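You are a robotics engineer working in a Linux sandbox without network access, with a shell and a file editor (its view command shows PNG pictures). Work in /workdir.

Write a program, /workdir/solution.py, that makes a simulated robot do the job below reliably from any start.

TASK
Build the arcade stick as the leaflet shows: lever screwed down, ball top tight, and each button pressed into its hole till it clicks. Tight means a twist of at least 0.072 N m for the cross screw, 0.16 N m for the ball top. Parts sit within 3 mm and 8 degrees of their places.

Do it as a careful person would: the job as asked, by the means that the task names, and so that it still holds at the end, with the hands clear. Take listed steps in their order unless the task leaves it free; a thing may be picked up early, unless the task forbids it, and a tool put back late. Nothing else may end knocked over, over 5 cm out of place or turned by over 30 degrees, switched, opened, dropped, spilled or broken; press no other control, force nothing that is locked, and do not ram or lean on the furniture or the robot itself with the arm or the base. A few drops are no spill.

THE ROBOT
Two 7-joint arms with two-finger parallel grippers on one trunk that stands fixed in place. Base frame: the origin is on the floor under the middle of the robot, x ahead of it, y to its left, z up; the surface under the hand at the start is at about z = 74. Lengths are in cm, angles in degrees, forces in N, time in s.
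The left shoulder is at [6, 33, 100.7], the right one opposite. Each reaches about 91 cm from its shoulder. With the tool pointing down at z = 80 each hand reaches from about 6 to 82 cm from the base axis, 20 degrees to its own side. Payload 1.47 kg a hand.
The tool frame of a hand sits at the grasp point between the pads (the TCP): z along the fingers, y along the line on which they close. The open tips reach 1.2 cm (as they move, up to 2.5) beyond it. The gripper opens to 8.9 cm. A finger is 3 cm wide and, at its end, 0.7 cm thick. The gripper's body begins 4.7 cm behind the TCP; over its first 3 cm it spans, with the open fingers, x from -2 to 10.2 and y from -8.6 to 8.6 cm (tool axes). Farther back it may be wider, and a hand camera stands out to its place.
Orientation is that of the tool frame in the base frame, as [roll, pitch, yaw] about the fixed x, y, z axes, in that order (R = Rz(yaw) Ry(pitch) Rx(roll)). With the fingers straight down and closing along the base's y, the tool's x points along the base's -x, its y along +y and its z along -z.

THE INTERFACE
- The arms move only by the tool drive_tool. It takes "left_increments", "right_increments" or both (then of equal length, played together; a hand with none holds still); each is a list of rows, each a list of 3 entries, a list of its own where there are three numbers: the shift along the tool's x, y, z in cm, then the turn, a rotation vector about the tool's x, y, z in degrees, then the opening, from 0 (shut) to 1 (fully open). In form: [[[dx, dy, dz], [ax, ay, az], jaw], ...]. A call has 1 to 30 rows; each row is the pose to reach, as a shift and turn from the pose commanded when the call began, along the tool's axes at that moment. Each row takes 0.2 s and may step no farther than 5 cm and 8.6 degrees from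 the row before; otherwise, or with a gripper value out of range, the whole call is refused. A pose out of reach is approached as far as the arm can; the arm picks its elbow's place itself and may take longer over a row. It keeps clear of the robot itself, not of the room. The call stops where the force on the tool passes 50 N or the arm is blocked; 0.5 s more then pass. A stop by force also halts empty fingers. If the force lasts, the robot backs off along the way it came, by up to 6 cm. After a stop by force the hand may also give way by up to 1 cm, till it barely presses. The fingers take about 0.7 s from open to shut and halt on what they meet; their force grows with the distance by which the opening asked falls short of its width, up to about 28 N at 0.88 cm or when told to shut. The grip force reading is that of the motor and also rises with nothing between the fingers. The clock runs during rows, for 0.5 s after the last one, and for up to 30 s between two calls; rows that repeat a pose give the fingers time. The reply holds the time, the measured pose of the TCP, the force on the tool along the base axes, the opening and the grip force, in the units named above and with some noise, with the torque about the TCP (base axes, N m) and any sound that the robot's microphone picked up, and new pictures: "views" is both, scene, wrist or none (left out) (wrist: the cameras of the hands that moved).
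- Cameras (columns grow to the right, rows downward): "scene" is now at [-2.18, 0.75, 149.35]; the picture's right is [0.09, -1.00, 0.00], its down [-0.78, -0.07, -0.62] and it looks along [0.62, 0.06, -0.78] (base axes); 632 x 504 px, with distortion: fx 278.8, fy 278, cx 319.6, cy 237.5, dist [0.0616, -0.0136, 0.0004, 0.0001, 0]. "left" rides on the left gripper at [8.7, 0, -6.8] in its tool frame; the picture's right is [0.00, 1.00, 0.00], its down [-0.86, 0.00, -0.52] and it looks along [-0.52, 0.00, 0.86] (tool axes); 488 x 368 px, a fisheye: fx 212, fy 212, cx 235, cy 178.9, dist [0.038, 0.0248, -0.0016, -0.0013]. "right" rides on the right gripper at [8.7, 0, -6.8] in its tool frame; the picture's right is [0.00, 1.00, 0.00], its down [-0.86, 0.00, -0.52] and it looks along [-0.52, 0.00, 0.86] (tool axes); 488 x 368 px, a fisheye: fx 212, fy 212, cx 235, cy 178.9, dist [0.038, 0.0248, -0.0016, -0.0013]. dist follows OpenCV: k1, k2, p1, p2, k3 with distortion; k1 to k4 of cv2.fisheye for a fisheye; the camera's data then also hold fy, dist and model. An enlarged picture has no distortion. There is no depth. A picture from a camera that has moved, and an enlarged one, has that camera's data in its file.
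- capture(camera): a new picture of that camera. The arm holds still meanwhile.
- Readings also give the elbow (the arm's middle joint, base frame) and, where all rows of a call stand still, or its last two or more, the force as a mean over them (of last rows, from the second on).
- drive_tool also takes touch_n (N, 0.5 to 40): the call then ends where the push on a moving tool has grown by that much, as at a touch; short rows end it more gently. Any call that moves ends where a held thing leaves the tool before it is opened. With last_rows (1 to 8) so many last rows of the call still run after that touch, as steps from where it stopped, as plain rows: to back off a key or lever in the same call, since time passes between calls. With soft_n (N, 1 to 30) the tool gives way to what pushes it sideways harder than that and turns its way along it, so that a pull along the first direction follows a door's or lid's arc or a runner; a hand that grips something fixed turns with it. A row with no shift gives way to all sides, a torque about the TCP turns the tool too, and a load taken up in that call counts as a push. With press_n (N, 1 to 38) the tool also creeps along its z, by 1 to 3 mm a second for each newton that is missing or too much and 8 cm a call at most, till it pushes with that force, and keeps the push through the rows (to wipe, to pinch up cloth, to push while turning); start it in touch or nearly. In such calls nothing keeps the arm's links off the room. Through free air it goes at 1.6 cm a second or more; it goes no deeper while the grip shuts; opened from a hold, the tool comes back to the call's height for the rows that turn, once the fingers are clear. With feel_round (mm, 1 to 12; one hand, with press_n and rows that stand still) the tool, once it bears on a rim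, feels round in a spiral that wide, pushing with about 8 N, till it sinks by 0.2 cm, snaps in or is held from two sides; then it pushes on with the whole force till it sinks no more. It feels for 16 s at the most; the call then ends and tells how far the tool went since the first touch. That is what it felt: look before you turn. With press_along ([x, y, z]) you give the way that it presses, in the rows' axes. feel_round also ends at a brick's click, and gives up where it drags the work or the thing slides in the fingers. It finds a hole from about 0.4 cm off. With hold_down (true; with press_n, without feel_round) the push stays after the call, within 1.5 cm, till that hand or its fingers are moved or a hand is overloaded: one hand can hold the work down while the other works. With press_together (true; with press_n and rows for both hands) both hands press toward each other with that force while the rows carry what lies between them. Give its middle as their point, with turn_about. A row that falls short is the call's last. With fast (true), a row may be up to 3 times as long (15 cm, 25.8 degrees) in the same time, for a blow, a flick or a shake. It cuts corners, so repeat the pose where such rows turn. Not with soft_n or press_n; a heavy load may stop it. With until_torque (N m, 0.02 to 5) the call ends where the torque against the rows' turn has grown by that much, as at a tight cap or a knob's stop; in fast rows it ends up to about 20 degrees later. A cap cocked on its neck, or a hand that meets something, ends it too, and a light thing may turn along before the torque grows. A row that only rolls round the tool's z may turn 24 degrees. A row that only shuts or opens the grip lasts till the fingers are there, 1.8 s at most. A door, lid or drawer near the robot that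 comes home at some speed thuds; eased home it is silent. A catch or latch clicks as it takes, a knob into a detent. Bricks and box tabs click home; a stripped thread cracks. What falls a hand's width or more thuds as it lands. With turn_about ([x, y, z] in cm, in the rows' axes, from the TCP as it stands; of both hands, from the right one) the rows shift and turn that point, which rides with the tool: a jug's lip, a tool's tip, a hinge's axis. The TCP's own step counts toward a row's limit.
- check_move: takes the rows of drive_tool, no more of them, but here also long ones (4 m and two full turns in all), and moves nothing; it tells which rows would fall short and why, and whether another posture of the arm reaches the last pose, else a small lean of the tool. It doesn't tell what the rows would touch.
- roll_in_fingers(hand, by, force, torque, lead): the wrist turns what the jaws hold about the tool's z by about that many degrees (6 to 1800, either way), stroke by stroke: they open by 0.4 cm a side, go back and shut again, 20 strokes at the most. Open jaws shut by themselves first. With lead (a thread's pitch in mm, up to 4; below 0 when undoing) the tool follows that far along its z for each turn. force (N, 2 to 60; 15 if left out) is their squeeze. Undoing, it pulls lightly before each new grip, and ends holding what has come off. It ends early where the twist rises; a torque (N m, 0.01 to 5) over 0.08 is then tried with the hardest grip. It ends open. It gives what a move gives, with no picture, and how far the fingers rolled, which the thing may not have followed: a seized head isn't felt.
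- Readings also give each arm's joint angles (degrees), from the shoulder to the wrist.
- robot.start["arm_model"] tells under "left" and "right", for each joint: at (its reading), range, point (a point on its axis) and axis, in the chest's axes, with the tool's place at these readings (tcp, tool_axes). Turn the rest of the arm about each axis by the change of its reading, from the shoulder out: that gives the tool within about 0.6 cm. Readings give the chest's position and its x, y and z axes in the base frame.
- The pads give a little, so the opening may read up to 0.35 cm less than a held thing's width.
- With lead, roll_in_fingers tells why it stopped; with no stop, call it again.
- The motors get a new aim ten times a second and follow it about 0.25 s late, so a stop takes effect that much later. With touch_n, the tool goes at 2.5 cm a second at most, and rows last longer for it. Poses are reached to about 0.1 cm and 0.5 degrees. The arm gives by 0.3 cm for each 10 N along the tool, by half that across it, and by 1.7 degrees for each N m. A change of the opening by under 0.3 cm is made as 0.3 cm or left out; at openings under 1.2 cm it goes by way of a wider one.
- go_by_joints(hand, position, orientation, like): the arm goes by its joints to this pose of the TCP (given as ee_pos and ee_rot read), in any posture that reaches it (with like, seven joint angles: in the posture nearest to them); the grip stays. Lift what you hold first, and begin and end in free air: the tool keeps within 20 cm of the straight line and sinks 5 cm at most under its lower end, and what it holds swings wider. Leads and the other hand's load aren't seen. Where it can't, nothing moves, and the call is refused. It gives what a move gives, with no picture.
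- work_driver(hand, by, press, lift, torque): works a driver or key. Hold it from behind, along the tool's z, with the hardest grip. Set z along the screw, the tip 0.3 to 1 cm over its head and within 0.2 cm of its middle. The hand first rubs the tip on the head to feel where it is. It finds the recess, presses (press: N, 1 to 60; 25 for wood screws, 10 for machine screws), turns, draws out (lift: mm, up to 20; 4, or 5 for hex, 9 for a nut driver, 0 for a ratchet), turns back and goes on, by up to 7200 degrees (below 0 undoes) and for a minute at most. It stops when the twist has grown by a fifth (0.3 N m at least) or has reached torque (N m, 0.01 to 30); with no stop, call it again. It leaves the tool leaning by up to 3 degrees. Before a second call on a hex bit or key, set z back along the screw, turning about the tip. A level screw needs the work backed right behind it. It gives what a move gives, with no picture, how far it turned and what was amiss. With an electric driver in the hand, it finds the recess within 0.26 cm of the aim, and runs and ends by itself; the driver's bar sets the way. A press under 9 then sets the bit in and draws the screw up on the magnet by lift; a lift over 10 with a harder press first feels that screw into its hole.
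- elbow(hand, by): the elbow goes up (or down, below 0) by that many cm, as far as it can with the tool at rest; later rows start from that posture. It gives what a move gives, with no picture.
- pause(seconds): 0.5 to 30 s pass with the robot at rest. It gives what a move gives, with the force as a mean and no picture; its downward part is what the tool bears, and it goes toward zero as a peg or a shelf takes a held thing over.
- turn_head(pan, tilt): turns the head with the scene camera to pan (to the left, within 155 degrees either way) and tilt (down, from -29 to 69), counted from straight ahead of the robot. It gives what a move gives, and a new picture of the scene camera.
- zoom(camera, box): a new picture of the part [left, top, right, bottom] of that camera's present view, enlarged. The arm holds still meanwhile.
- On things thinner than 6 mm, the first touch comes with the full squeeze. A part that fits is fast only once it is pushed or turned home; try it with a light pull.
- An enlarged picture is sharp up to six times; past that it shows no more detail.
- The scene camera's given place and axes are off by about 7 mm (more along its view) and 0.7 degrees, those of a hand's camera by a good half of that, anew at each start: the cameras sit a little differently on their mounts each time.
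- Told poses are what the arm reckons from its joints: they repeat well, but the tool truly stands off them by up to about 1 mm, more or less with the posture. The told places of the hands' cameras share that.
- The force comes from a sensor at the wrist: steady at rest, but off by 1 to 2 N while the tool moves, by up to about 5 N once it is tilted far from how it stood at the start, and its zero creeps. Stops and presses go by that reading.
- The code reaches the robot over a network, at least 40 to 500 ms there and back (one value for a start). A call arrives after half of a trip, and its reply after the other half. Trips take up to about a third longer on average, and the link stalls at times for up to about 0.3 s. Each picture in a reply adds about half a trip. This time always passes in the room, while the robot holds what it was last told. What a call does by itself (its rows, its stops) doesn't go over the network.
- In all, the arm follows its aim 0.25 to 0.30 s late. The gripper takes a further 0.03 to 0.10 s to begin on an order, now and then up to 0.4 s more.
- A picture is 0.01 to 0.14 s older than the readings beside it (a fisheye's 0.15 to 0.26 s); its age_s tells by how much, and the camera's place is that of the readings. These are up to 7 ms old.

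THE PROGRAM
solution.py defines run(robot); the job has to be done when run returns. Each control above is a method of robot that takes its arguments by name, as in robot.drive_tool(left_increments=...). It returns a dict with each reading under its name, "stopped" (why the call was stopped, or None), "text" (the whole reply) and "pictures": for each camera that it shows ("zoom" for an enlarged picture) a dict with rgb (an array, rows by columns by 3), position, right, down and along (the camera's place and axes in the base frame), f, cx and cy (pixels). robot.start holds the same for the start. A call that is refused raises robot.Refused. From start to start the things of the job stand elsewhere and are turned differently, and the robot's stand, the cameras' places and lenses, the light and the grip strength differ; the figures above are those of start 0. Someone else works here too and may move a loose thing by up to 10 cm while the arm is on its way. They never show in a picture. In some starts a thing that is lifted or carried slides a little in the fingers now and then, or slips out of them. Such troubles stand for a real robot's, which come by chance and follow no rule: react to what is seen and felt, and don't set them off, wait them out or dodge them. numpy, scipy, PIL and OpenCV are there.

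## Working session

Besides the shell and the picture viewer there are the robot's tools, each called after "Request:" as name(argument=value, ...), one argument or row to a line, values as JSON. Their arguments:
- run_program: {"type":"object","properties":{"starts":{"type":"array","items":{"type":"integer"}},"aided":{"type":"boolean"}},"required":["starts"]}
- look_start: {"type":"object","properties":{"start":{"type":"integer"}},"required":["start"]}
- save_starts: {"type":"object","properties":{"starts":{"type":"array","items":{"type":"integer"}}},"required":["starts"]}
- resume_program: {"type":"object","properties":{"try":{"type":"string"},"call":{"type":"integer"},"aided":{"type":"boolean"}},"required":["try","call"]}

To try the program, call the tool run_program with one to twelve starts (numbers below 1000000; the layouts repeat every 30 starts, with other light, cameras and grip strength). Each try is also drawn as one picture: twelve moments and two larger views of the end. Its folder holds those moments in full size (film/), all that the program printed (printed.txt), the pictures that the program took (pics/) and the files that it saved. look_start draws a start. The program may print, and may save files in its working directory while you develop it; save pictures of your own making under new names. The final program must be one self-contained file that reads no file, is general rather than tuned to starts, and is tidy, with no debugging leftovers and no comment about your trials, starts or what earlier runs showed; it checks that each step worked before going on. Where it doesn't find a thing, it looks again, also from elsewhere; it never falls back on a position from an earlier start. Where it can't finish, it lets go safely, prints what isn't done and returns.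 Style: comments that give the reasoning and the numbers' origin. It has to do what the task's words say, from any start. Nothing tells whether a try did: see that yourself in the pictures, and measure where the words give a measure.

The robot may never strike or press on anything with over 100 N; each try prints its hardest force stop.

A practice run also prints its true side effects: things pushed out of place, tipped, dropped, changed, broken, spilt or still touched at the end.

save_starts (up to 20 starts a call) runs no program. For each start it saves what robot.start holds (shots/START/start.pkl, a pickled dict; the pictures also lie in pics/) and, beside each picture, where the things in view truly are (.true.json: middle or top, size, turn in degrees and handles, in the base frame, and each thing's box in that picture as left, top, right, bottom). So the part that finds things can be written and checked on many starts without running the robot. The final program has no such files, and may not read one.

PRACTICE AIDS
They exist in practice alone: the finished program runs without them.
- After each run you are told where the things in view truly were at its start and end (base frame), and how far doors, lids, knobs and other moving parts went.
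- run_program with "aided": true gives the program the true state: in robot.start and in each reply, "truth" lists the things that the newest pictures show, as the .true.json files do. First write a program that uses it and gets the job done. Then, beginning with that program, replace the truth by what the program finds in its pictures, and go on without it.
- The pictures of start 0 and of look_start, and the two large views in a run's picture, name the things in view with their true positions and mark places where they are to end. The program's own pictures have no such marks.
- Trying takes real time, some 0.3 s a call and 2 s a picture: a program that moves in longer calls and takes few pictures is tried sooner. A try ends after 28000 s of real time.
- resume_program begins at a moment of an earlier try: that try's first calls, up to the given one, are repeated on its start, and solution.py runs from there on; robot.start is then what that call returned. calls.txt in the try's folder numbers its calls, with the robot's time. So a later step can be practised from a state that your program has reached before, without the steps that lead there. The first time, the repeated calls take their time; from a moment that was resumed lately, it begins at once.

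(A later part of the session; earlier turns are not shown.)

Request:
run_program(
  starts=[254,255,256,257,258,259,260,261,262,263,264,265],
)

```text
start 254: the program ran to its end; ended at 1093 s after 679 calls; force stops 0; side effects: none; picture: runs/057_start254/film.png
truly, at the start (base frame, cm): arcade stick case middle [63.3, 17.6, 76.6], turned -90.0 degrees; joystick lever middle [46.7, 16.6, 77.7], turned -173.0 degrees; dust washer middle [69.5, 48.5, 76.9], turned -84.0 degrees; ball top middle [76.9, 38.9, 75.7], turned -159.0 degrees; pink push button middle [57.8, -23.2, 75.6], turned -48.0 degrees; white push button middle [45.6, 7.9, 75.6], turned 172.0 degrees; green push button middle [60.8, -3.8, 75.6], turned -13.0 degrees; blue push button middle [73.0, -4.0, 75.6], turned -97.0 degrees; red push button middle [65.3, -12.4, 75.6], turned 166.0 degrees; grey push button middle [82.4, -5.1, 75.6], turned 119.0 degrees; orange push button middle [36.1, 4.3, 75.6], turned -17.0 degrees; yellow push button middle [47.0, -4.8, 75.6], turned -135.0 degrees; electric cross screwdriver middle [55.5, 40.2, 89.9], turned -80.0 degrees; way bar (green end pushed in: it drives in; red: o middle [55.1, 40.1, 84.8], slid to 0.5 (shut -0.5, open 0.5); electric cross screwdriver shaft middle [55.6, 40.2, 79.5], turned to -0.0 degrees (shut 0.0, open 360.0); tool block middle [55.6, 40.2, 77.5], turned -80.0 degrees
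truly, at the end (base frame, cm): arcade stick case middle [63.1, 17.6, 76.6], turned -90.0 degrees; joystick lever middle [63.1, 25.7, 79.9], turned -89.0 degrees; dust washer middle [63.1, 25.7, 80.0], turned -53.0 degrees; ball top middle [63.1, 25.7, 84.3], turned -107.0 degrees; pink push button middle [60.4, 8.0, 78.4], turned -9.0 degrees; white push button middle [69.5, 14.7, 78.4], turned -166.0 degrees; green push button middle [64.8, 7.7, 78.4], turned -65.0 degrees; blue push button middle [59.1, 16.4, 78.4], turned -79.0 degrees; red push button middle [63.5, 15.8, 78.4], turned -176.0 degrees; grey push button middle [69.6, 10.2, 78.4], turned 167.0 degrees; orange push button middle [60.3, 12.2, 78.4], turned -2.0 degrees; yellow push button middle [64.7, 11.9, 78.4], turned -126.0 degrees; electric cross screwdriver middle [55.7, 40.5, 89.9], turned -80.0 degrees; way bar (green end pushed in: it drives in; red: o middle [55.1, 40.3, 84.9], slid to 0.5 (shut -0.5, open 0.5); electric cross screwdriver shaft middle [55.5, 40.2, 79.5], turned to -4747.9 degrees (shut 0.0, open 360.0); tool block middle [55.5, 40.2, 77.5], turned -80.0 degrees
truly, parts that move: way bar (green end pushed in: it drives in; red: o slides from -5 (shut) to 5 (open) mm: 5 at the start, 5 to 5 on the way, 5 at the end; electric cross screwdriver shaft turns from 0 (shut) to 360 (open) degrees: -0 at the start, -4747.9 to -0 on the way, -4747.9 at the end
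The arcade stick is built.

start 255: the program ran to its end; ended at 1428 s after 840 calls; force stops 0; side effects: none; picture: runs/057_start255/film.png
truly, at the start (base frame, cm): arcade stick case middle [69.2, -3.9, 76.6], turned 91.0 degrees; joystick lever middle [48.3, 10.8, 77.7], turned 94.0 degrees; dust washer middle [74.8, 26.7, 76.9], turned -94.0 degrees; ball top middle [74.8, 38.1, 75.6], turned 139.0 degrees; pink push button middle [45.5, -0.8, 75.6], turned -108.0 degrees; white push button middle [64.2, -30.5, 75.6], turned -67.0 degrees; green push button middle [73.9, -41.7, 75.6], turned 17.0 degrees; blue push button middle [49.9, -12.5, 75.6], turned 145.0 degrees; red push button middle [45.5, -46.0, 75.6], turned 65.0 degrees; grey push button middle [37.7, -21.7, 75.6], turned -153.0 degrees; orange push button middle [55.0, 2.4, 75.6], turned -115.0 degrees; yellow push button middle [39.5, -27.4, 75.6], turned -38.0 degrees; electric cross screwdriver middle [54.2, 31.5, 89.9], turned -108.0 degrees; way bar (green end pushed in: it drives in; red: o middle [53.8, 31.7, 84.8], slid to 0.5 (shut -0.5, open 0.5); electric cross screwdriver shaft middle [54.3, 31.5, 79.5], turned to -0.0 degrees (shut 0.0, open 360.0); tool block middle [54.3, 31.5, 77.5], turned -108.0 degrees
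truly, at the end (base frame, cm): arcade stick case middle [53.9, 0.5, 76.6], turned 75.0 degrees; joystick lever middle [51.6, -7.3, 79.9], turned 75.0 degrees; dust washer middle [51.7, -7.3, 80.0], turned -110.0 degrees; cross screw middle [54.9, -8.2, 79.0], turned 62.0 degrees; ball top middle [51.6, -7.3, 84.3], turned 132.0 degrees; pink push button middle [59.1, 9.0, 78.4], turned -17.0 degrees; white push button middle [48.5, 5.1, 78.4], turned -18.0 degrees; green push button middle [54.9, 10.6, 78.4], turned 60.0 degrees; blue push button middle [58.0, 0.6, 78.4], turned 136.0 degrees; red push button middle [53.9, 2.3, 78.4], turned 111.0 degrees; grey push button middle [49.6, 9.4, 78.4], turned -139.0 degrees; orange push button middle [58.0, 5.0, 78.4], turned -142.0 degrees; yellow push button middle [53.8, 6.5, 78.4], turned 8.0 degrees; electric cross screwdriver middle [54.5, 31.4, 89.9], turned -108.0 degrees; way bar (green end pushed in: it drives in; red: o middle [53.9, 31.6, 84.9], slid to 0.5 (shut -0.5, open 0.5); electric cross screwdriver shaft middle [54.2, 31.5, 79.5], turned to -4669.8 degrees (shut 0.0, open 360.0)
truly, parts that move: way bar (green end pushed in: it drives in; red: o slides from -5 (shut) to 5 (open) mm: 5 at the start, 5 to 5 on the way, 5 at the end; electric cross screwdriver shaft turns from 0 (shut) to 360 (open) degrees: -0 at the start, -4669.8 to -0 on the way, -4669.8 at the end
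The arcade stick is built.

start 256: the program ran to its end; ended at 1470 s after 843 calls; force stops 0; side effects: none; picture: runs/057_start256/film.png
truly, at the start (base frame, cm): arcade stick case middle [62.5, -2.0, 76.6], turned -90.0 degrees; joystick lever middle [55.4, 19.1, 77.7], turned -178.0 degrees; dust washer middle [81.9, 23.8, 76.9], turned -53.0 degrees; ball top middle [72.7, 39.1, 75.7], turned 21.0 degrees; pink push button middle [62.0, -24.6, 75.6], turned -2.0 degrees; white push button middle [66.4, -34.4, 75.6], turned 131.0 degrees; green push button middle [42.8, 0.1, 75.6], turned -41.0 degrees; blue push button middle [46.6, 10.5, 75.6], turned 169.0 degrees; red push button middle [75.5, -31.2, 75.6], turned -147.0 degrees; grey push button middle [42.3, -18.9, 75.6], turned -45.0 degrees; orange push button middle [76.7, 4.0, 75.6], turned -12.0 degrees; yellow push button middle [46.7, -33.0, 75.6], turned 73.0 degrees; electric cross screwdriver middle [56.8, 35.9, 89.9], turned -117.0 degrees; way bar (green end pushed in: it drives in; red: o middle [56.4, 36.1, 84.8], slid to 0.5 (shut -0.5, open 0.5); electric cross screwdriver shaft middle [56.9, 35.8, 79.5], turned to -0.0 degrees (shut 0.0, open 360.0); tool block middle [56.9, 35.8, 77.5], turned -117.0 degrees
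truly, at the end (base frame, cm): arcade stick case middle [59.2, -0.7, 76.6], turned -86.0 degrees; joystick lever middle [58.8, 7.3, 79.9], turned -87.0 degrees; dust washer middle [58.7, 7.3, 80.0], turned -72.0 degrees; cross screw middle [62.2, 7.6, 79.0], turned 59.0 degrees; ball top middle [58.8, 7.3, 84.3], turned -3.0 degrees; pink push button middle [57.0, -10.5, 78.4], turned 8.0 degrees; white push button middle [65.7, -3.3, 78.4], turned 161.0 degrees; green push button middle [61.4, -10.6, 78.4], turned -7.0 degrees; blue push button middle [55.3, -2.2, 78.4], turned 102.0 degrees; red push button middle [59.7, -2.5, 78.4], turned -82.0 degrees; grey push button middle [66.0, -7.8, 78.4], turned 13.0 degrees; orange push button middle [56.7, -6.3, 78.4], turned 2.0 degrees; yellow push button middle [61.1, -6.4, 78.4], turned 33.0 degrees; electric cross screwdriver middle [57.1, 35.8, 89.9], turned -117.0 degrees; way bar (green end pushed in: it drives in; red: o middle [56.5, 36.1, 84.9], slid to 0.5 (shut -0.5, open 0.5); electric cross screwdriver shaft middle [56.9, 35.9, 79.5], turned to -4670.4 degrees (shut 0.0, open 360.0)
truly, parts that move: way bar (green end pushed in: it drives in; red: o slides from -5 (shut) to 5 (open) mm: 5 at the start, 5 to 5 on the way, 5 at the end; electric cross screwdriver shaft turns from 0 (shut) to 360 (open) degrees: -0 at the start, -4670.4 to -0 on the way, -4670.4 at the end
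Setback: the second screw has slipped out of the fingers.
The arcade stick is built.

start 257: the program ran to its end; ended at 1485 s after 881 calls; force stops 0; side effects: none; picture: runs/057_start257/film.png
truly, at the start (base frame, cm): arcade stick case middle [67.5, 13.0, 76.6], turned -90.0 degrees; joystick lever middle [50.9, 24.9, 77.7], turned 64.0 degrees; dust washer middle [75.0, 40.9, 76.9], turned -90.0 degrees; ball top middle [81.5, 44.5, 75.7], turned -99.0 degrees; pink push button middle [52.1, -8.8, 75.6], turned -73.0 degrees; white push button middle [53.6, -26.6, 75.6], turned 180.0 degrees; green push button middle [49.7, -2.6, 75.6], turned 158.0 degrees; blue push button middle [66.8, -26.2, 75.6], turned -164.0 degrees; red push button middle [69.4, -19.4, 75.6], turned 130.0 degrees; grey push button middle [81.6, 0.5, 75.6], turned 46.0 degrees; orange push button middle [76.2, -17.3, 75.6], turned -34.0 degrees; yellow push button middle [60.3, -7.0, 75.6], turned 85.0 degrees; electric cross screwdriver middle [65.3, 38.0, 89.9], turned -116.0 degrees; way bar (green end pushed in: it drives in; red: o middle [64.9, 38.2, 84.8], slid to 0.5 (shut -0.5, open 0.5); electric cross screwdriver shaft middle [65.4, 37.9, 79.5], turned to -0.0 degrees (shut 0.0, open 360.0); tool block middle [65.4, 37.9, 77.5], turned -116.0 degrees
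truly, at the end (base frame, cm): arcade stick case middle [62.8, 13.6, 76.6], turned -85.0 degrees; joystick lever middle [62.2, 21.7, 79.9], turned 95.0 degrees; dust washer middle [62.2, 21.7, 80.0], turned -71.0 degrees; ball top middle [62.2, 21.7, 84.3], turned 11.0 degrees; pink push button middle [60.9, 3.8, 78.4], turned -60.0 degrees; white push button middle [69.5, 11.2, 78.4], turned -145.0 degrees; green push button middle [65.3, 3.8, 78.4], turned 154.0 degrees; blue push button middle [59.0, 12.1, 78.4], turned -160.0 degrees; red push button middle [63.4, 11.8, 78.4], turned 152.0 degrees; grey push button middle [69.9, 6.7, 78.4], turned 21.0 degrees; orange push button middle [60.5, 8.0, 78.4], turned 3.0 degrees; yellow push button middle [65.0, 8.0, 78.4], turned 76.0 degrees; electric cross screwdriver middle [65.5, 37.8, 89.9], turned -116.0 degrees; way bar (green end pushed in: it drives in; red: o middle [65.0, 38.1, 84.9], slid to 0.5 (shut -0.5, open 0.5)
truly, parts that move: way bar (green end pushed in: it drives in; red: o slides from -5 (shut) to 5 (open) mm: 5 at the start, 5 to 5 on the way, 5 at the end; electric cross screwdriver shaft turns from 0 (shut) to 360 (open) degrees: -0 at the start, -4627.4 to -0 on the way, -4627.4 at the end
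Setback: the first screw is not where it was.
The arcade stick is built.

start 258: the program ran to its end; ended at 2155 s after 1169 calls; force stops 0; side effects: none; picture: runs/057_start258/film.png
truly, at the start (base frame, cm): arcade stick case middle [61.5, 9.2, 76.6], turned -88.0 degrees; joystick lever middle [42.4, 12.3, 77.7], turned 5.0 degrees; dust washer middle [67.5, 38.2, 76.9], turned -83.0 degrees; ball top middle [76.1, 40.5, 75.7], turned -164.0 degrees; pink push button middle [72.3, -17.9, 75.6], turned 82.0 degrees; white push button middle [55.0, -14.0, 75.6], turned -80.0 degrees; green push button middle [55.4, -33.7, 75.6], turned -33.0 degrees; blue push button middle [60.9, -10.6, 75.6], turned 75.0 degrees; red push button middle [71.7, -28.4, 75.6], turned 121.0 degrees; grey push button middle [59.3, -21.3, 75.6], turned 9.0 degrees; orange push button middle [79.2, -22.9, 75.6], turned 66.0 degrees; yellow push button middle [75.0, -0.3, 75.6], turned 99.0 degrees; electric cross screwdriver middle [44.1, 36.0, 89.9], turned -63.0 degrees; way bar (green end pushed in: it drives in; red: o middle [43.7, 35.7, 84.8], slid to 0.5 (shut -0.5, open 0.5); electric cross screwdriver shaft middle [44.1, 36.0, 79.5], turned to -0.0 degrees (shut 0.0, open 360.0); tool block middle [44.2, 36.0, 77.5], turned -63.0 degrees
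truly, at the end (base frame, cm): arcade stick case middle [60.0, 10.1, 76.6], turned -88.0 degrees; joystick lever middle [59.7, 18.2, 79.9], turned 91.0 degrees; dust washer middle [59.8, 18.2, 80.0], turned -64.0 degrees; ball top middle [59.7, 18.2, 84.3], turned -170.0 degrees; pink push button middle [57.6, 0.4, 78.4], turned 118.0 degrees; white push button middle [66.5, 7.4, 78.4], turned -63.0 degrees; green push button middle [62.0, 0.2, 78.4], turned 51.0 degrees; blue push button middle [56.0, 8.7, 78.4], turned 112.0 degrees; red push button middle [60.5, 8.3, 78.4], turned 143.0 degrees; grey push button middle [66.7, 2.9, 78.4], turned 68.0 degrees; orange push button middle [57.4, 4.6, 78.4], turned 125.0 degrees; yellow push button middle [61.8, 4.4, 78.4], turned 87.0 degrees; electric cross screwdriver middle [44.0, 36.0, 89.9], turned -64.0 degrees; way bar (green end pushed in: it drives in; red: o middle [43.5, 35.8, 84.9], slid to 0.5 (shut -0.5, open 0.5); electric cross screwdriver shaft middle [43.9, 36.0, 79.5], turned to -4844.7 degrees (shut 0.0, open 360.0); tool block middle [43.9, 35.9, 77.5], turned -63.0 degrees
truly, parts that move: way bar (green end pushed in: it drives in; red: o slides from -5 (shut) to 5 (open) mm: 5 at the start, 5 to 5 on the way, 5 at the end; electric cross screwdriver shaft turns from 0 (shut) to 360 (open) degrees: -0 at the start, -4844.7 to -0 on the way, -4844.7 at the end
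Setback: the lever is not where it was.
Setback: the orange has slipped out of the fingers.
Setback: the orange has slipped out of the fingers.
The arcade stick is built.

start 259: the program ran to its end; ended at 2084 s after 1276 calls; force stops 0; side effects: none; picture: runs/057_start259/film.png
truly, at the start (base frame, cm): arcade stick case middle [52.3, 1.4, 76.6], turned -4.0 degrees; joystick lever middle [47.5, 23.2, 77.7], turned -131.0 degrees; dust washer middle [73.4, 23.7, 76.9], turned -93.0 degrees; ball top middle [58.3, 24.0, 75.7], turned -116.0 degrees; pink push button middle [42.1, -24.4, 75.6], turned 55.0 degrees; white push button middle [48.6, -21.2, 75.6], turned 164.0 degrees; green push button middle [57.3, -24.6, 75.6], turned -113.0 degrees; blue push button middle [61.4, -13.2, 75.6], turned 32.0 degrees; red push button middle [65.2, -21.3, 75.6], turned 89.0 degrees; grey push button middle [61.5, -30.5, 75.6], turned -75.0 degrees; orange push button middle [78.5, -32.6, 75.6], turned -156.0 degrees; yellow push button middle [68.1, -15.3, 75.6], turned 45.0 degrees; electric cross screwdriver middle [58.4, 35.0, 89.9], turned -99.0 degrees; way bar (green end pushed in: it drives in; red: o middle [58.0, 35.1, 84.8], slid to 0.5 (shut -0.5, open 0.5); electric cross screwdriver shaft middle [58.5, 35.0, 79.5], turned to -0.0 degrees (shut 0.0, open 360.0); tool block middle [58.5, 35.0, 77.5], turned -99.0 degrees
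truly, at the end (base frame, cm): arcade stick case middle [52.3, 1.4, 76.6], turned -4.0 degrees; joystick lever middle [41.9, 20.5, 76.3], turned -156.0 degrees; dust washer middle [73.4, 23.7, 76.9], turned -93.0 degrees; cross screw middle [71.7, 11.9, 74.3], turned 56.0 degrees; ball top middle [58.3, 24.0, 75.7], turned -116.0 degrees; pink push button middle [42.1, -24.4, 75.6], turned 55.0 degrees; white push button middle [48.6, -21.2, 75.6], turned 164.0 degrees; green push button middle [57.3, -24.6, 75.6], turned -113.0 degrees; blue push button middle [61.4, -13.2, 75.6], turned 32.0 degrees; red push button middle [65.2, -21.3, 75.6], turned 89.0 degrees; grey push button middle [61.5, -30.5, 75.6], turned -75.0 degrees; orange push button middle [78.5, -32.6, 75.6], turned -156.0 degrees; yellow push button middle [68.1, -15.3, 75.6], turned 45.0 degrees; electric cross screwdriver middle [58.4, 35.0, 89.9], turned -99.0 degrees; way bar (green end pushed in: it drives in; red: o middle [58.0, 35.1, 84.8], slid to 0.5 (shut -0.5, open 0.5); electric cross screwdriver shaft middle [58.5, 35.0, 79.5], turned to -0.0 degrees (shut 0.0, open 360.0)
truly, parts that move: way bar (green end pushed in: it drives in; red: o slides from -5 (shut) to 5 (open) mm: 5 at the start, 5 to 5 on the way, 5 at the end; electric cross screwdriver shaft turns from 0 (shut) to 360 (open) degrees: -0 at the start, -0 to -0 on the way, -0 at the end
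Setback: the lever has slipped out of the fingers.
Setback: the lever is nowhere to be seen.
Setback: the lever is nowhere to be seen.
Setback: the lever is nowhere to be seen.
Setback: the lever is nowhere to be seen.
Setback: the lever is nowhere to be seen.
Not done: set the lever in; set the first screw in; set the second screw in; drive the first screw; drive the second screw; put the driver back; put the washer on; screw the ball top on; set the white button in; press the white button home; set the grey button in; press the grey button home; set the red button in; press the red button home; set the yellow button in; press the yellow button home; set the green button in; press the green button home; set the blue button in; press the blue button home; set the orange button in; press the orange button home; set the pink button in; press the pink button home.

start 260: the program ran to its end; ended at 1454 s after 899 calls; force stops 0; side effects: none; picture: runs/057_start260/film.png
truly, at the start (base frame, cm): arcade stick case middle [50.1, 5.2, 76.6], turned 7.0 degrees; joystick lever middle [56.3, 20.9, 77.7], turned 89.0 degrees; dust washer middle [74.9, 32.6, 76.9], turned -81.0 degrees; ball top middle [71.2, 17.7, 75.7], turned 38.0 degrees; pink push button middle [70.3, -25.0, 75.6], turned 18.0 degrees; white push button middle [75.8, -16.9, 75.6], turned -176.0 degrees; green push button middle [49.5, -42.5, 75.6], turned -180.0 degrees; blue push button middle [47.8, -25.6, 75.6], turned -71.0 degrees; red push button middle [54.0, -30.0, 75.6], turned -132.0 degrees; grey push button middle [46.7, -33.0, 75.6], turned -163.0 degrees; orange push button middle [62.9, -12.1, 75.6], turned -136.0 degrees; yellow push button middle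 [68.1, -31.2, 75.6], turned 164.0 degrees; electric cross screwdriver middle [54.0, 32.5, 89.9], turned -65.0 degrees; way bar (green end pushed in: it drives in; red: o middle [53.5, 32.3, 84.8], slid to 0.5 (shut -0.5, open 0.5); electric cross screwdriver shaft middle [54.0, 32.5, 79.5], turned to -0.0 degrees (shut 0.0, open 360.0); tool block middle [54.1, 32.5, 77.5], turned -65.0 degrees
truly, at the end (base frame, cm): arcade stick case middle [50.1, 5.2, 76.6], turned 7.0 degrees; joystick lever middle [42.0, 4.3, 79.9], turned 8.0 degrees; dust washer middle [74.9, 32.6, 76.9], turned -81.0 degrees; cross screw middle [39.4, -15.5, 74.9], turned 107.0 degrees; cross screw middle [64.3, 27.8, 74.3], turned -106.0 degrees; ball top middle [71.2, 17.7, 75.7], turned 38.0 degrees; pink push button middle [70.3, -25.0, 75.6], turned 18.0 degrees; white push button middle [75.8, -16.9, 75.6], turned -176.0 degrees; green push button middle [49.5, -42.5, 75.6], turned -180.0 degrees; blue push button middle [47.8, -25.6, 75.6], turned -71.0 degrees; red push button middle [54.0, -30.0, 75.6], turned -132.0 degrees; grey push button middle [46.7, -33.0, 75.6], turned -163.0 degrees; orange push button middle [62.9, -12.1, 75.6], turned -136.0 degrees; yellow push button middle [68.1, -31.2, 75.6], turned 164.0 degrees; electric cross screwdriver middle [54.0, 32.5, 89.9], turned -65.0 degrees; way bar (green end pushed in: it drives in; red: o middle [53.5, 32.3, 84.8], slid to 0.5 (shut -0.5, open 0.5)
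truly, parts that move: way bar (green end pushed in: it drives in; red: o slides from -5 (shut) to 5 (open) mm: 5 at the start, 5 to 5 on the way, 5 at the end; electric cross screwdriver shaft turns from 0 (shut) to 360 (open) degrees: -0 at the start, -0 to -0 on the way, -0 at the end
Setback: the first screw does not sit in the fingers as it should.
Setback: the first screw is not where it was.
Setback: the fingers did not get hold of the first screw.
Setback: the fingers did not get hold of the first screw.
Setback: the fingers did not get hold of the first screw.
Setback: the fingers did not get hold of the first screw.
Not done: set the first screw in; set the second screw in; drive the first screw; drive the second screw; put the driver back; put the washer on; screw the ball top on; set the white button in; press the white button home; set the grey button in; press the grey button home; set the red button in; press the red button home; set the yellow button in; press the yellow button home; set the green button in; press the green button home; set the blue button in; press the blue button home; set the orange button in; press the orange button home; set the pink button in; press the pink button home.

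start 261: the program ran to its end; ended at 1931 s after 1071 calls; force stops 0; side effects: none; picture: runs/057_start261/film.png
truly, at the start (base frame, cm): arcade stick case middle [61.3, -1.7, 76.6], turned -88.0 degrees; joystick lever middle [82.1, 38.5, 77.7], turned -122.0 degrees; dust washer middle [70.1, 24.2, 76.9], turned -78.0 degrees; ball top middle [65.5, 34.7, 75.6], turned 81.0 degrees; pink push button middle [65.9, -22.5, 75.6], turned -178.0 degrees; white push button middle [45.1, -35.9, 75.6], turned 41.0 degrees; green push button middle [63.0, -35.2, 75.6], turned 26.0 degrees; blue push button middle [75.0, -9.2, 75.6], turned -71.0 degrees; red push button middle [52.0, -29.4, 75.6], turned -135.0 degrees; grey push button middle [73.3, -20.1, 75.6], turned -45.0 degrees; orange push button middle [46.0, -10.3, 75.6], turned -150.0 degrees; yellow push button middle [75.9, -1.4, 75.6], turned 5.0 degrees; electric cross screwdriver middle [56.3, 30.0, 89.9], turned -57.0 degrees; way bar (green end pushed in: it drives in; red: o middle [56.0, 29.8, 84.8], slid to 0.5 (shut -0.5, open 0.5); electric cross screwdriver shaft middle [56.4, 30.1, 79.5], turned to -0.0 degrees (shut 0.0, open 360.0); tool block middle [56.4, 30.1, 77.5], turned -57.0 degrees
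truly, at the end (base frame, cm): arcade stick case middle [61.2, -1.7, 76.6], turned -88.0 degrees; joystick lever middle [61.1, 6.4, 79.9], turned -88.0 degrees; dust washer middle [70.1, 24.2, 76.9], turned -78.0 degrees; cross screw middle [54.6, 6.7, 79.5], turned 93.0 degrees; cross screw middle [64.5, 6.5, 79.5], turned 105.0 degrees; ball top middle [65.5, 34.7, 75.6], turned 81.0 degrees; pink push button middle [65.9, -22.5, 75.6], turned -178.0 degrees; white push button middle [45.1, -35.9, 75.6], turned 41.0 degrees; green push button middle [63.0, -35.2, 75.6], turned 26.0 degrees; blue push button middle [75.0, -9.2, 75.6], turned -71.0 degrees; red push button middle [52.0, -29.4, 75.6], turned -135.0 degrees; grey push button middle [73.3, -20.1, 75.6], turned -45.0 degrees; orange push button middle [46.0, -10.3, 75.6], turned -150.0 degrees; yellow push button middle [75.9, -1.4, 75.6], turned 5.0 degrees; electric cross screwdriver middle [56.3, 30.0, 89.9], turned -57.0 degrees; way bar (green end pushed in: it drives in; red: o middle [56.0, 29.8, 84.8], slid to 0.5 (shut -0.5, open 0.5)
truly, parts that move: way bar (green end pushed in: it drives in; red: o slides from -5 (shut) to 5 (open) mm: 5 at the start, 5 to 5 on the way, 5 at the end; electric cross screwdriver shaft turns from 0 (shut) to 360 (open) degrees: -0 at the start, -0 to -0 on the way, -0 at the end
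Setback: the second screw has slipped out of the fingers.
Setback: the second screw is nowhere to be seen.
Setback: the second screw is nowhere to be seen.
Setback: the second screw is nowhere to be seen.
Setback: the second screw is nowhere to be seen.
Setback: the second screw is nowhere to be seen.
Not done: set the second screw in; drive the first screw; drive the second screw; put the driver back; put the washer on; screw the ball top on; set the white button in; press the white button home; set the grey button in; press the grey button home; set the red button in; press the red button home; set the yellow button in; press the yellow button home; set the green button in; press the green button home; set the blue button in; press the blue button home; set the orange button in; press the orange button home; set the pink button in; press the pink button home.

start 262: the program ran to its end; ended at 1279 s after 711 calls; force stops 0; side effects: none; picture: runs/057_start262/film.png
truly, at the start (base frame, cm): arcade stick case middle [59.5, 6.6, 76.6], turned -178.0 degrees; joystick lever middle [64.3, 21.5, 77.7], turned -75.0 degrees; dust washer middle [74.6, 28.9, 76.9], turned -89.0 degrees; ball top middle [73.4, 44.0, 75.7], turned 44.0 degrees; pink push button middle [65.2, -40.4, 75.6], turned -71.0 degrees; white push button middle [61.8, -29.2, 75.6], turned -38.0 degrees; green push button middle [60.5, -10.9, 75.6], turned -127.0 degrees; blue push button middle [69.0, -7.4, 75.6], turned 5.0 degrees; red push button middle [77.9, -33.0, 75.6], turned 73.0 degrees; grey push button middle [41.6, -4.8, 75.6], turned -180.0 degrees; orange push button middle [83.9, -27.6, 75.6], turned 159.0 degrees; yellow push button middle [64.1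, -22.0, 75.6], turned -179.0 degrees; electric cross screwdriver middle [56.6, 35.9, 89.9], turned -82.0 degrees; way bar (green end pushed in: it drives in; red: o middle [56.2, 35.8, 84.8], slid to 0.5 (shut -0.5, open 0.5); electric cross screwdriver shaft middle [56.7, 35.9, 79.5], turned to -0.0 degrees (shut 0.0, open 360.0); tool block middle [56.7, 35.9, 77.5], turned -82.0 degrees
truly, at the end (base frame, cm): arcade stick case middle [53.5, 6.0, 76.6], turned -176.0 degrees; joystick lever middle [61.6, 6.5, 79.9], turned -176.0 degrees; dust washer middle [61.6, 6.6, 80.0], turned -84.0 degrees; cross screw middle [61.8, 3.1, 79.0], turned 19.0 degrees; ball top middle [61.6, 6.5, 84.3], turned 7.0 degrees; pink push button middle [43.7, 8.1, 78.4], turned -32.0 degrees; white push button middle [51.0, -0.6, 78.4], turned -5.0 degrees; green push button middle [43.6, 3.6, 78.4], turned -122.0 degrees; blue push button middle [52.0, 9.9, 78.4], turned 40.0 degrees; red push button middle [51.7, 5.5, 78.4], turned 108.0 degrees; grey push button middle [46.5, -0.9, 78.4], turned 173.0 degrees; orange push button middle [47.9, 8.4, 78.4], turned -168.0 degrees; yellow push button middle [47.8, 4.0, 78.4], turned -158.0 degrees; electric cross screwdriver middle [56.9, 35.8, 89.9], turned -82.0 degrees; way bar (green end pushed in: it drives in; red: o middle [56.3, 35.8, 84.9], slid to 0.5 (shut -0.5, open 0.5); electric cross screwdriver shaft middle [56.7, 35.9, 79.5], turned to -4586.9 degrees (shut 0.0, open 360.0)
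truly, parts that move: way bar (green end pushed in: it drives in; red: o slides from -5 (shut) to 5 (open) mm: 5 at the start, 5 to 5 on the way, 5 at the end; electric cross screwdriver shaft turns from 0 (shut) to 360 (open) degrees: -0 at the start, -4586.9 to -0 on the way, -4586.9 at the end
The arcade stick is built.

start 263: the program ran to its end; ended at 1399 s after 888 calls; force stops 0; side effects: none; picture: runs/057_start263/film.png
truly, at the start (base frame, cm): arcade stick case middle [49.8, -0.6, 76.6], turned 6.0 degrees; joystick lever middle [53.9, 23.3, 77.7], turned -74.0 degrees; dust washer middle [69.0, 25.5, 76.9], turned -89.0 degrees; ball top middle [71.8, 37.2, 75.7], turned -142.0 degrees; pink push button middle [58.0, -16.3, 75.6], turned -59.0 degrees; white push button middle [87.7, -28.7, 75.6], turned -152.0 degrees; green push button middle [60.0, -24.6, 75.6], turned 21.0 degrees; blue push button middle [52.3, -27.9, 75.6], turned 0.0 degrees; red push button middle [72.5, -8.2, 75.6], turned 125.0 degrees; grey push button middle [64.4, -15.1, 75.6], turned 132.0 degrees; orange push button middle [71.8, 4.1, 75.6], turned 163.0 degrees; yellow push button middle [46.2, -31.0, 75.6], turned 97.0 degrees; electric cross screwdriver middle [59.0, 35.8, 89.9], turned -67.0 degrees; way bar (green end pushed in: it drives in; red: o middle [58.5, 35.6, 84.8], slid to 0.5 (shut -0.5, open 0.5); electric cross screwdriver shaft middle [59.0, 35.8, 79.5], turned to -0.0 degrees (shut 0.0, open 360.0)
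truly, at the end (base frame, cm): arcade stick case middle [49.8, -0.6, 76.6], turned 6.0 degrees; joystick lever middle [41.7, -1.3, 79.9], turned -175.0 degrees; dust washer middle [41.7, -1.3, 80.0], turned -98.0 degrees; ball top middle [41.7, -1.3, 84.3], turned -55.0 degrees; pink push button middle [59.7, -2.3, 78.4], turned -39.0 degrees; white push button middle [52.1, 6.1, 78.4], turned 124.0 degrees; green push button middle [59.6, 2.1, 78.4], turned 45.0 degrees; blue push button middle [51.4, -4.4, 78.4], turned 81.0 degrees; red push button middle [51.6, 0.0, 78.4], turned 135.0 degrees; grey push button middle [56.6, 6.6, 78.4], turned 152.0 degrees; orange push button middle [55.5, -2.8, 78.4], turned -159.0 degrees; yellow push button middle [55.4, 1.6, 78.4], turned 149.0 degrees; electric cross screwdriver middle [59.1, 35.9, 89.9], turned -67.0 degrees; way bar (green end pushed in: it drives in; red: o middle [58.6, 35.7, 84.9], slid to 0.5 (shut -0.5, open 0.5); electric cross screwdriver shaft middle [59.0, 35.8, 79.5], turned to -4676.2 degrees (shut 0.0, open 360.0); tool block middle [59.0, 35.8, 77.5], turned -67.0 degrees
truly, parts that move: way bar (green end pushed in: it drives in; red: o slides from -5 (shut) to 5 (open) mm: 5 at the start, 5 to 5 on the way, 5 at the end; electric cross screwdriver shaft turns from 0 (shut) to 360 (open) degrees: -0 at the start, -4676.2 to -0 on the way, -4676.2 at the end
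Setback: the fingers did not get hold of the second screw.
The arcade stick is built.

start 264: the program ran to its end; ended at 813 s after 631 calls; force stops 0; side effects: stick tools tipped; stick lever on the floor; stick tools power was pushed out of place; stick tools was pushed out of place; picture: runs/057_start264/film.png
truly, at the start (base frame, cm): arcade stick case middle [59.9, 7.9, 76.6], turned 84.0 degrees; joystick lever middle [60.1, 35.6, 77.7], turned -69.0 degrees; dust washer middle [70.0, 35.9, 76.9], turned -90.0 degrees; ball top middle [76.1, 35.9, 75.7], turned 104.0 degrees; pink push button middle [81.8, -24.0, 75.6], turned -63.0 degrees; white push button middle [50.3, -12.4, 75.6], turned 101.0 degrees; green push button middle [55.2, -34.3, 75.6], turned 69.0 degrees; blue push button middle [57.9, -20.6, 75.6], turned 43.0 degrees; red push button middle [46.9, -29.2, 75.6], turned -175.0 degrees; grey push button middle [43.2, -14.1, 75.6], turned 92.0 degrees; orange push button middle [63.7, -13.3, 75.6], turned 115.0 degrees; yellow push button middle [70.1, -17.8, 75.6], turned -49.0 degrees; electric cross screwdriver middle [45.8, 41.3, 89.9], turned -101.0 degrees; way bar (green end pushed in: it drives in; red: o middle [45.4, 41.4, 84.8], slid to 0.5 (shut -0.5, open 0.5); electric cross screwdriver shaft middle [45.9, 41.3, 79.5], turned to -0.0 degrees (shut 0.0, open 360.0); tool block middle [45.9, 41.3, 77.5], turned -101.0 degrees
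truly, at the end (base frame, cm): arcade stick case middle [59.2, 8.5, 76.6], turned 81.0 degrees; joystick lever middle [-26.6, 14.4, 2.8], turned 50.0 degrees; dust washer middle [70.0, 35.9, 76.9], turned -90.0 degrees; ball top middle [76.1, 35.9, 75.7], turned 104.0 degrees; pink push button middle [81.8, -24.0, 75.6], turned -63.0 degrees; white push button middle [50.3, -12.4, 75.6], turned 101.0 degrees; green push button middle [55.2, -34.3, 75.6], turned 69.0 degrees; blue push button middle [57.9, -20.6, 75.6], turned 43.0 degrees; red push button middle [46.9, -29.2, 75.6], turned -175.0 degrees; grey push button middle [43.2, -14.1, 75.6], turned 92.0 degrees; orange push button middle [63.7, -13.3, 75.6], turned 115.0 degrees; yellow push button middle [70.1, -17.8, 75.6], turned -49.0 degrees; way bar (green end pushed in: it drives in; red: o middle [32.1, 39.2, 77.0], slid to 0.5 (shut -0.5, open 0.5); electric cross screwdriver shaft middle [36.9, 41.6, 77.4], turned to -0.0 degrees (shut 0.0, open 360.0); electric cross screwdriver middle [27.2, 37.9, 76.6], turned -159.0 degrees; tool block middle [40.1, 42.7, 77.7], turned -71.0 degrees
truly, parts that move: way bar (green end pushed in: it drives in; red: o slides from -5 (shut) to 5 (open) mm: 5 at the start, 5 to 5 on the way, 5 at the end; electric cross screwdriver shaft turns from 0 (shut) to 360 (open) degrees: -0 at the start, -0 to -0 on the way, -0 at the end
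Setback: the lever has slipped out of the fingers.
Setback: the lever has slipped out of the fingers.
Setback: the driver is nowhere to be seen.
Setback: the driver is nowhere to be seen.
Setback: the driver is nowhere to be seen.
Setback: the driver is nowhere to be seen.
Not done: set the lever in; set the first screw in; set the second screw in; drive the first screw; drive the second screw; put the driver back; put the washer on; screw the ball top on; set the white button in; press the white button home; set the grey button in; press the grey button home; set the red button in; press the red button home; set the yellow button in; press the yellow button home; set the green button in; press the green button home; set the blue button in; press the blue button home; set the orange button in; press the orange button home; set the pink button in; press the pink button home.

start 265: the program ran to its end; ended at 1291 s after 735 calls; force stops 0; side effects: none; picture: runs/057_start265/film.png
truly, at the start (base frame, cm): arcade stick case middle [50.8, 5.0, 76.6], turned -158.0 degrees; joystick lever middle [59.6, 33.3, 77.7], turned -45.0 degrees; dust washer middle [75.1, 34.7, 76.9], turned -70.0 degrees; ball top middle [68.9, 48.7, 75.7], turned 104.0 degrees; pink push button middle [31.6, -12.9, 75.6], turned -44.0 degrees; white push button middle [77.0, -7.6, 75.6], turned 14.0 degrees; green push button middle [55.8, -25.1, 75.6], turned 16.0 degrees; blue push button middle [68.0, -17.6, 75.6], turned 2.0 degrees; red push button middle [55.8, -15.1, 75.6], turned -129.0 degrees; grey push button middle [64.3, -26.7, 75.6], turned -109.0 degrees; orange push button middle [71.3, -5.5, 75.6], turned 6.0 degrees; yellow push button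 middle [85.7, -19.4, 75.6], turned -166.0 degrees; electric cross screwdriver middle [44.9, 29.7, 89.9], turned -67.0 degrees; way bar (green end pushed in: it drives in; red: o middle [44.5, 29.5, 84.8], slid to 0.5 (shut -0.5, open 0.5); electric cross screwdriver shaft middle [45.0, 29.7, 79.5], turned to -0.0 degrees (shut 0.0, open 360.0); tool block middle [45.0, 29.7, 77.5], turned -67.0 degrees
truly, at the end (base frame, cm): arcade stick case middle [50.8, 5.0, 76.6], turned -158.0 degrees; joystick lever middle [58.3, 8.0, 79.9], turned -158.0 degrees; dust washer middle [58.3, 8.0, 80.0], turned -76.0 degrees; cross screw middle [59.6, 4.8, 79.0], turned 55.0 degrees; ball top middle [58.3, 8.0, 84.3], turned 73.0 degrees; pink push button middle [40.9, 4.0, 78.4], turned -34.0 degrees; white push button middle [50.5, -2.0, 78.4], turned 47.0 degrees; green push button middle [42.2, -0.2, 78.4], turned 45.0 degrees; blue push button middle [48.2, 8.3, 78.4], turned 57.0 degrees; red push button middle [49.3, 4.0, 78.4], turned -107.0 degrees; grey push button middle [46.3, -3.7, 78.4], turned -68.0 degrees; orange push button middle [44.8, 5.6, 78.4], turned 41.0 degrees; yellow push button middle [46.1, 1.3, 78.4], turned 147.0 degrees; electric cross screwdriver middle [45.1, 29.6, 89.9], turned -67.0 degrees; way bar (green end pushed in: it drives in; red: o middle [44.6, 29.4, 84.9], slid to 0.5 (shut -0.5, open 0.5); electric cross screwdriver shaft middle [44.9, 29.6, 79.5], turned to -4688.0 degrees (shut 0.0, open 360.0)
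truly, parts that move: way bar (green end pushed in: it drives in; red: o slides from -5 (shut) to 5 (open) mm: 5 at the start, 5 to 5 on the way, 5 at the end; electric cross screwdriver shaft turns from 0 (shut) to 360 (open) degrees: -0 at the start, -4688 to -0 on the way, -4688 at the end
Setback: the white is not where it was.
The arcade stick is built.
```

View /workdir/runs/057_start264/film.png

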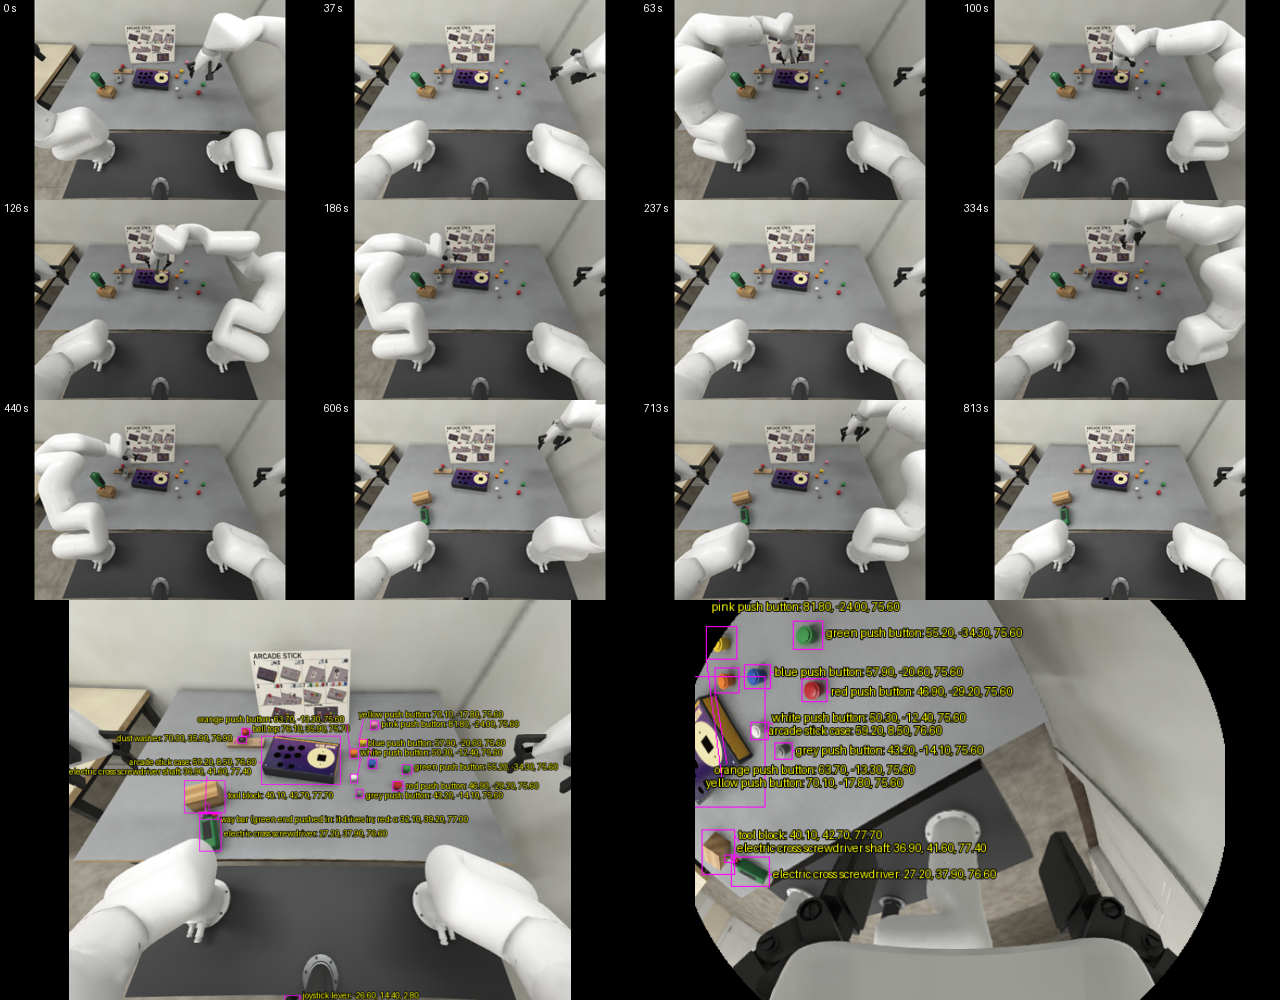

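```bash
cd /workdir && ls runs/057_start264 runs/057_start264/film; ls runs/057_start264/pics | wc -l; sed -n 125,215p runs/057_start264/calls.txt | awk '{printf "%s %s %s | ", $1,$2,$4} END {print ""}'; cat runs/057_start264/printed.txt | cut -c1-100
```

```text
runs/057_start264:
calls.txt
film
film.png
pics
printed.txt
solution.py

runs/057_start264/film:
00_0s.png
01_37s.png
02_63s.png
03_100s.png
04_126s.png
05_186s.png
06_237s.png
07_334s.png
08_440s.png
09_606s.png
10_713s.png
11_813s.png
310
125 182.0 check_move | 126 185.7 drive_tool | 127 186.8 pause | 128 186.9 zoom | 129 187.2 check_move | 130 190.6 drive_tool | 131 191.8 pause | 132 191.9 zoom | 133 192.7 check_move | 134 196.5 drive_tool | 135 197.6 pause | 136 197.8 zoom | 137 198.1 check_move | 138 201.7 drive_tool | 139 203.0 pause | 140 203.2 zoom | 141 204.9 check_move | 142 211.0 drive_tool | 143 212.5 go_by_joints | 144 212.7 check_move | 145 217.9 drive_tool | 146 219.0 pause | 147 219.1 zoom | 148 220.1 drive_tool | 149 222.4 drive_tool | 150 224.2 drive_tool | 151 225.9 drive_tool | 152 227.9 drive_tool | 153 229.8 drive_tool | 154 230.9 pause | 155 231.1 zoom | 156 231.9 check_move | 157 237.1 drive_tool | 158 237.3 check_move | 159 241.6 drive_tool | 160 242.7 pause | 161 242.8 zoom | 162 243.8 drive_tool | 163 247.1 drive_tool | 164 248.7 drive_tool | 165 252.0 drive_tool | 166 252.2 check_move | 167 253.5 drive_tool | 168 255.8 drive_tool | 169 255.9 check_move | 170 260.2 drive_tool | 171 260.3 zoom | 172 260.5 zoom | 173 260.7 zoom | 174 260.9 check_move | 175 262.6 drive_tool | 176 263.7 pause | 177 263.8 zoom | 178 264.1 check_move | 179 267.1 drive_tool | 180 268.2 pause | 181 268.3 zoom | 182 268.5 check_move | 183 271.6 drive_tool | 184 272.7 pause | 185 272.8 zoom | 186 273.0 check_move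 | 187 275.3 drive_tool | 188 276.4 pause | 189 276.5 zoom | 190 276.8 check_move | 191 278.4 drive_tool | 192 279.5 pause | 193 279.7 zoom | 194 279.9 check_move | 195 283.3 drive_tool | 196 284.4 pause | 197 284.5 zoom | 198 284.8 check_move | 199 288.2 drive_tool | 200 289.3 pause | 201 289.4 zoom | 202 289.7 check_move | 203 292.7 drive_tool | 204 293.8 pause | 205 293.9 zoom | 206 294.2 check_move | 207 297.4 drive_tool | 208 298.5 pause | 209 298.7 zoom | 210 298.9 check_move | 211 301.5 drive_tool | 212 301.7 check_move | 213 303.7 drive_tool | 214 304.8 pause | 215 304.9 zoom | 
Setback: the lever has slipped out of the fingers.
Setback: the lever has slipped out of the fingers.
Setback: the driver is nowhere to be seen.
Setback: the driver is nowhere to be seen.
Setback: the driver is nowhere to be seen.
Setback: the driver is nowhere to be seen.
Not done: set the lever in; set the first screw in; set the second screw in; drive the first screw; 
```

```bash
cd /workdir && sed -n 270,345p runs/057_start264/calls.txt | awk '{printf "%s %s %s | ", $1,$2,$4} END {print ""}'; ls runs/057_start264/pics | grep png | sed -n 55,90p | tr '\n' ' '
```

```text
270 397.6 check_move | 271 402.6 drive_tool | 272 403.9 pause | 273 404.0 zoom | 274 406.7 check_move | 275 410.9 drive_tool | 276 411.1 check_move | 277 415.9 drive_tool | 278 417.0 pause | 279 417.1 zoom | 280 417.4 check_move | 281 421.1 drive_tool | 282 422.2 pause | 283 422.3 zoom | 284 424.4 check_move | 285 427.9 drive_tool | 286 429.0 pause | 287 429.1 zoom | 288 429.4 check_move | 289 433.1 drive_tool | 290 434.2 pause | 291 434.4 zoom | 292 436.2 check_move | 293 440.4 drive_tool | 294 441.6 pause | 295 441.7 zoom | 296 442.0 check_move | 297 445.7 drive_tool | 298 446.8 pause | 299 446.9 zoom | 300 447.3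 check_move | 301 450.5 drive_tool | 302 451.6 pause | 303 451.8 zoom | 304 452.8 drive_tool | 305 456.0 drive_tool | 306 457.7 drive_tool | 307 460.9 drive_tool | 308 461.1 check_move | 309 464.1 drive_tool | 310 466.3 drive_tool | 311 466.5 check_move | 312 471.9 drive_tool | 313 473.7 go_by_joints | 314 473.9 zoom | 315 474.1 zoom | 316 474.3 zoom | 317 474.5 check_move | 318 476.4 drive_tool | 319 477.5 pause | 320 477.6 zoom | 321 477.9 check_move | 322 480.1 drive_tool | 323 481.2 pause | 324 481.4 zoom | 325 481.6 check_move | 326 483.8 drive_tool | 327 485.0 pause | 328 485.1 zoom | 329 485.3 check_move | 330 488.3 drive_tool | 331 489.4 pause | 332 489.6 zoom | 333 489.8 check_move | 334 491.4 drive_tool | 335 492.6 pause | 336 492.7 zoom | 337 492.9 check_move | 338 496.3 drive_tool | 339 497.4 pause | 340 497.6 zoom | 341 497.8 check_move | 342 501.4 drive_tool | 343 502.5 pause | 344 502.6 zoom | 345 502.9 check_move | 
266_zoom.png 270_zoom.png 274_zoom.png 279_zoom.png 283_zoom.png 290_zoom.png 295_zoom.png 299_zoom.png 307_zoom.png 311_zoom.png 318_zoom.png 322_zoom.png 326_zoom.png 330_zoom.png 335_zoom.png 339_zoom.png 343_zoom.png 355_zoom.png 356_zoom.png 357_zoom.png 361_zoom.png 365_zoom.png 369_zoom.png 374_zoom.png 378_zoom.png 382_zoom.png 386_zoom.png 390_zoom.png 394_zoom.png 401_zoom.png 405_zoom.png 409_zoom.png 413_zoom.png 417_zoom.png 421_zoom.png 425_zoom.png 
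```

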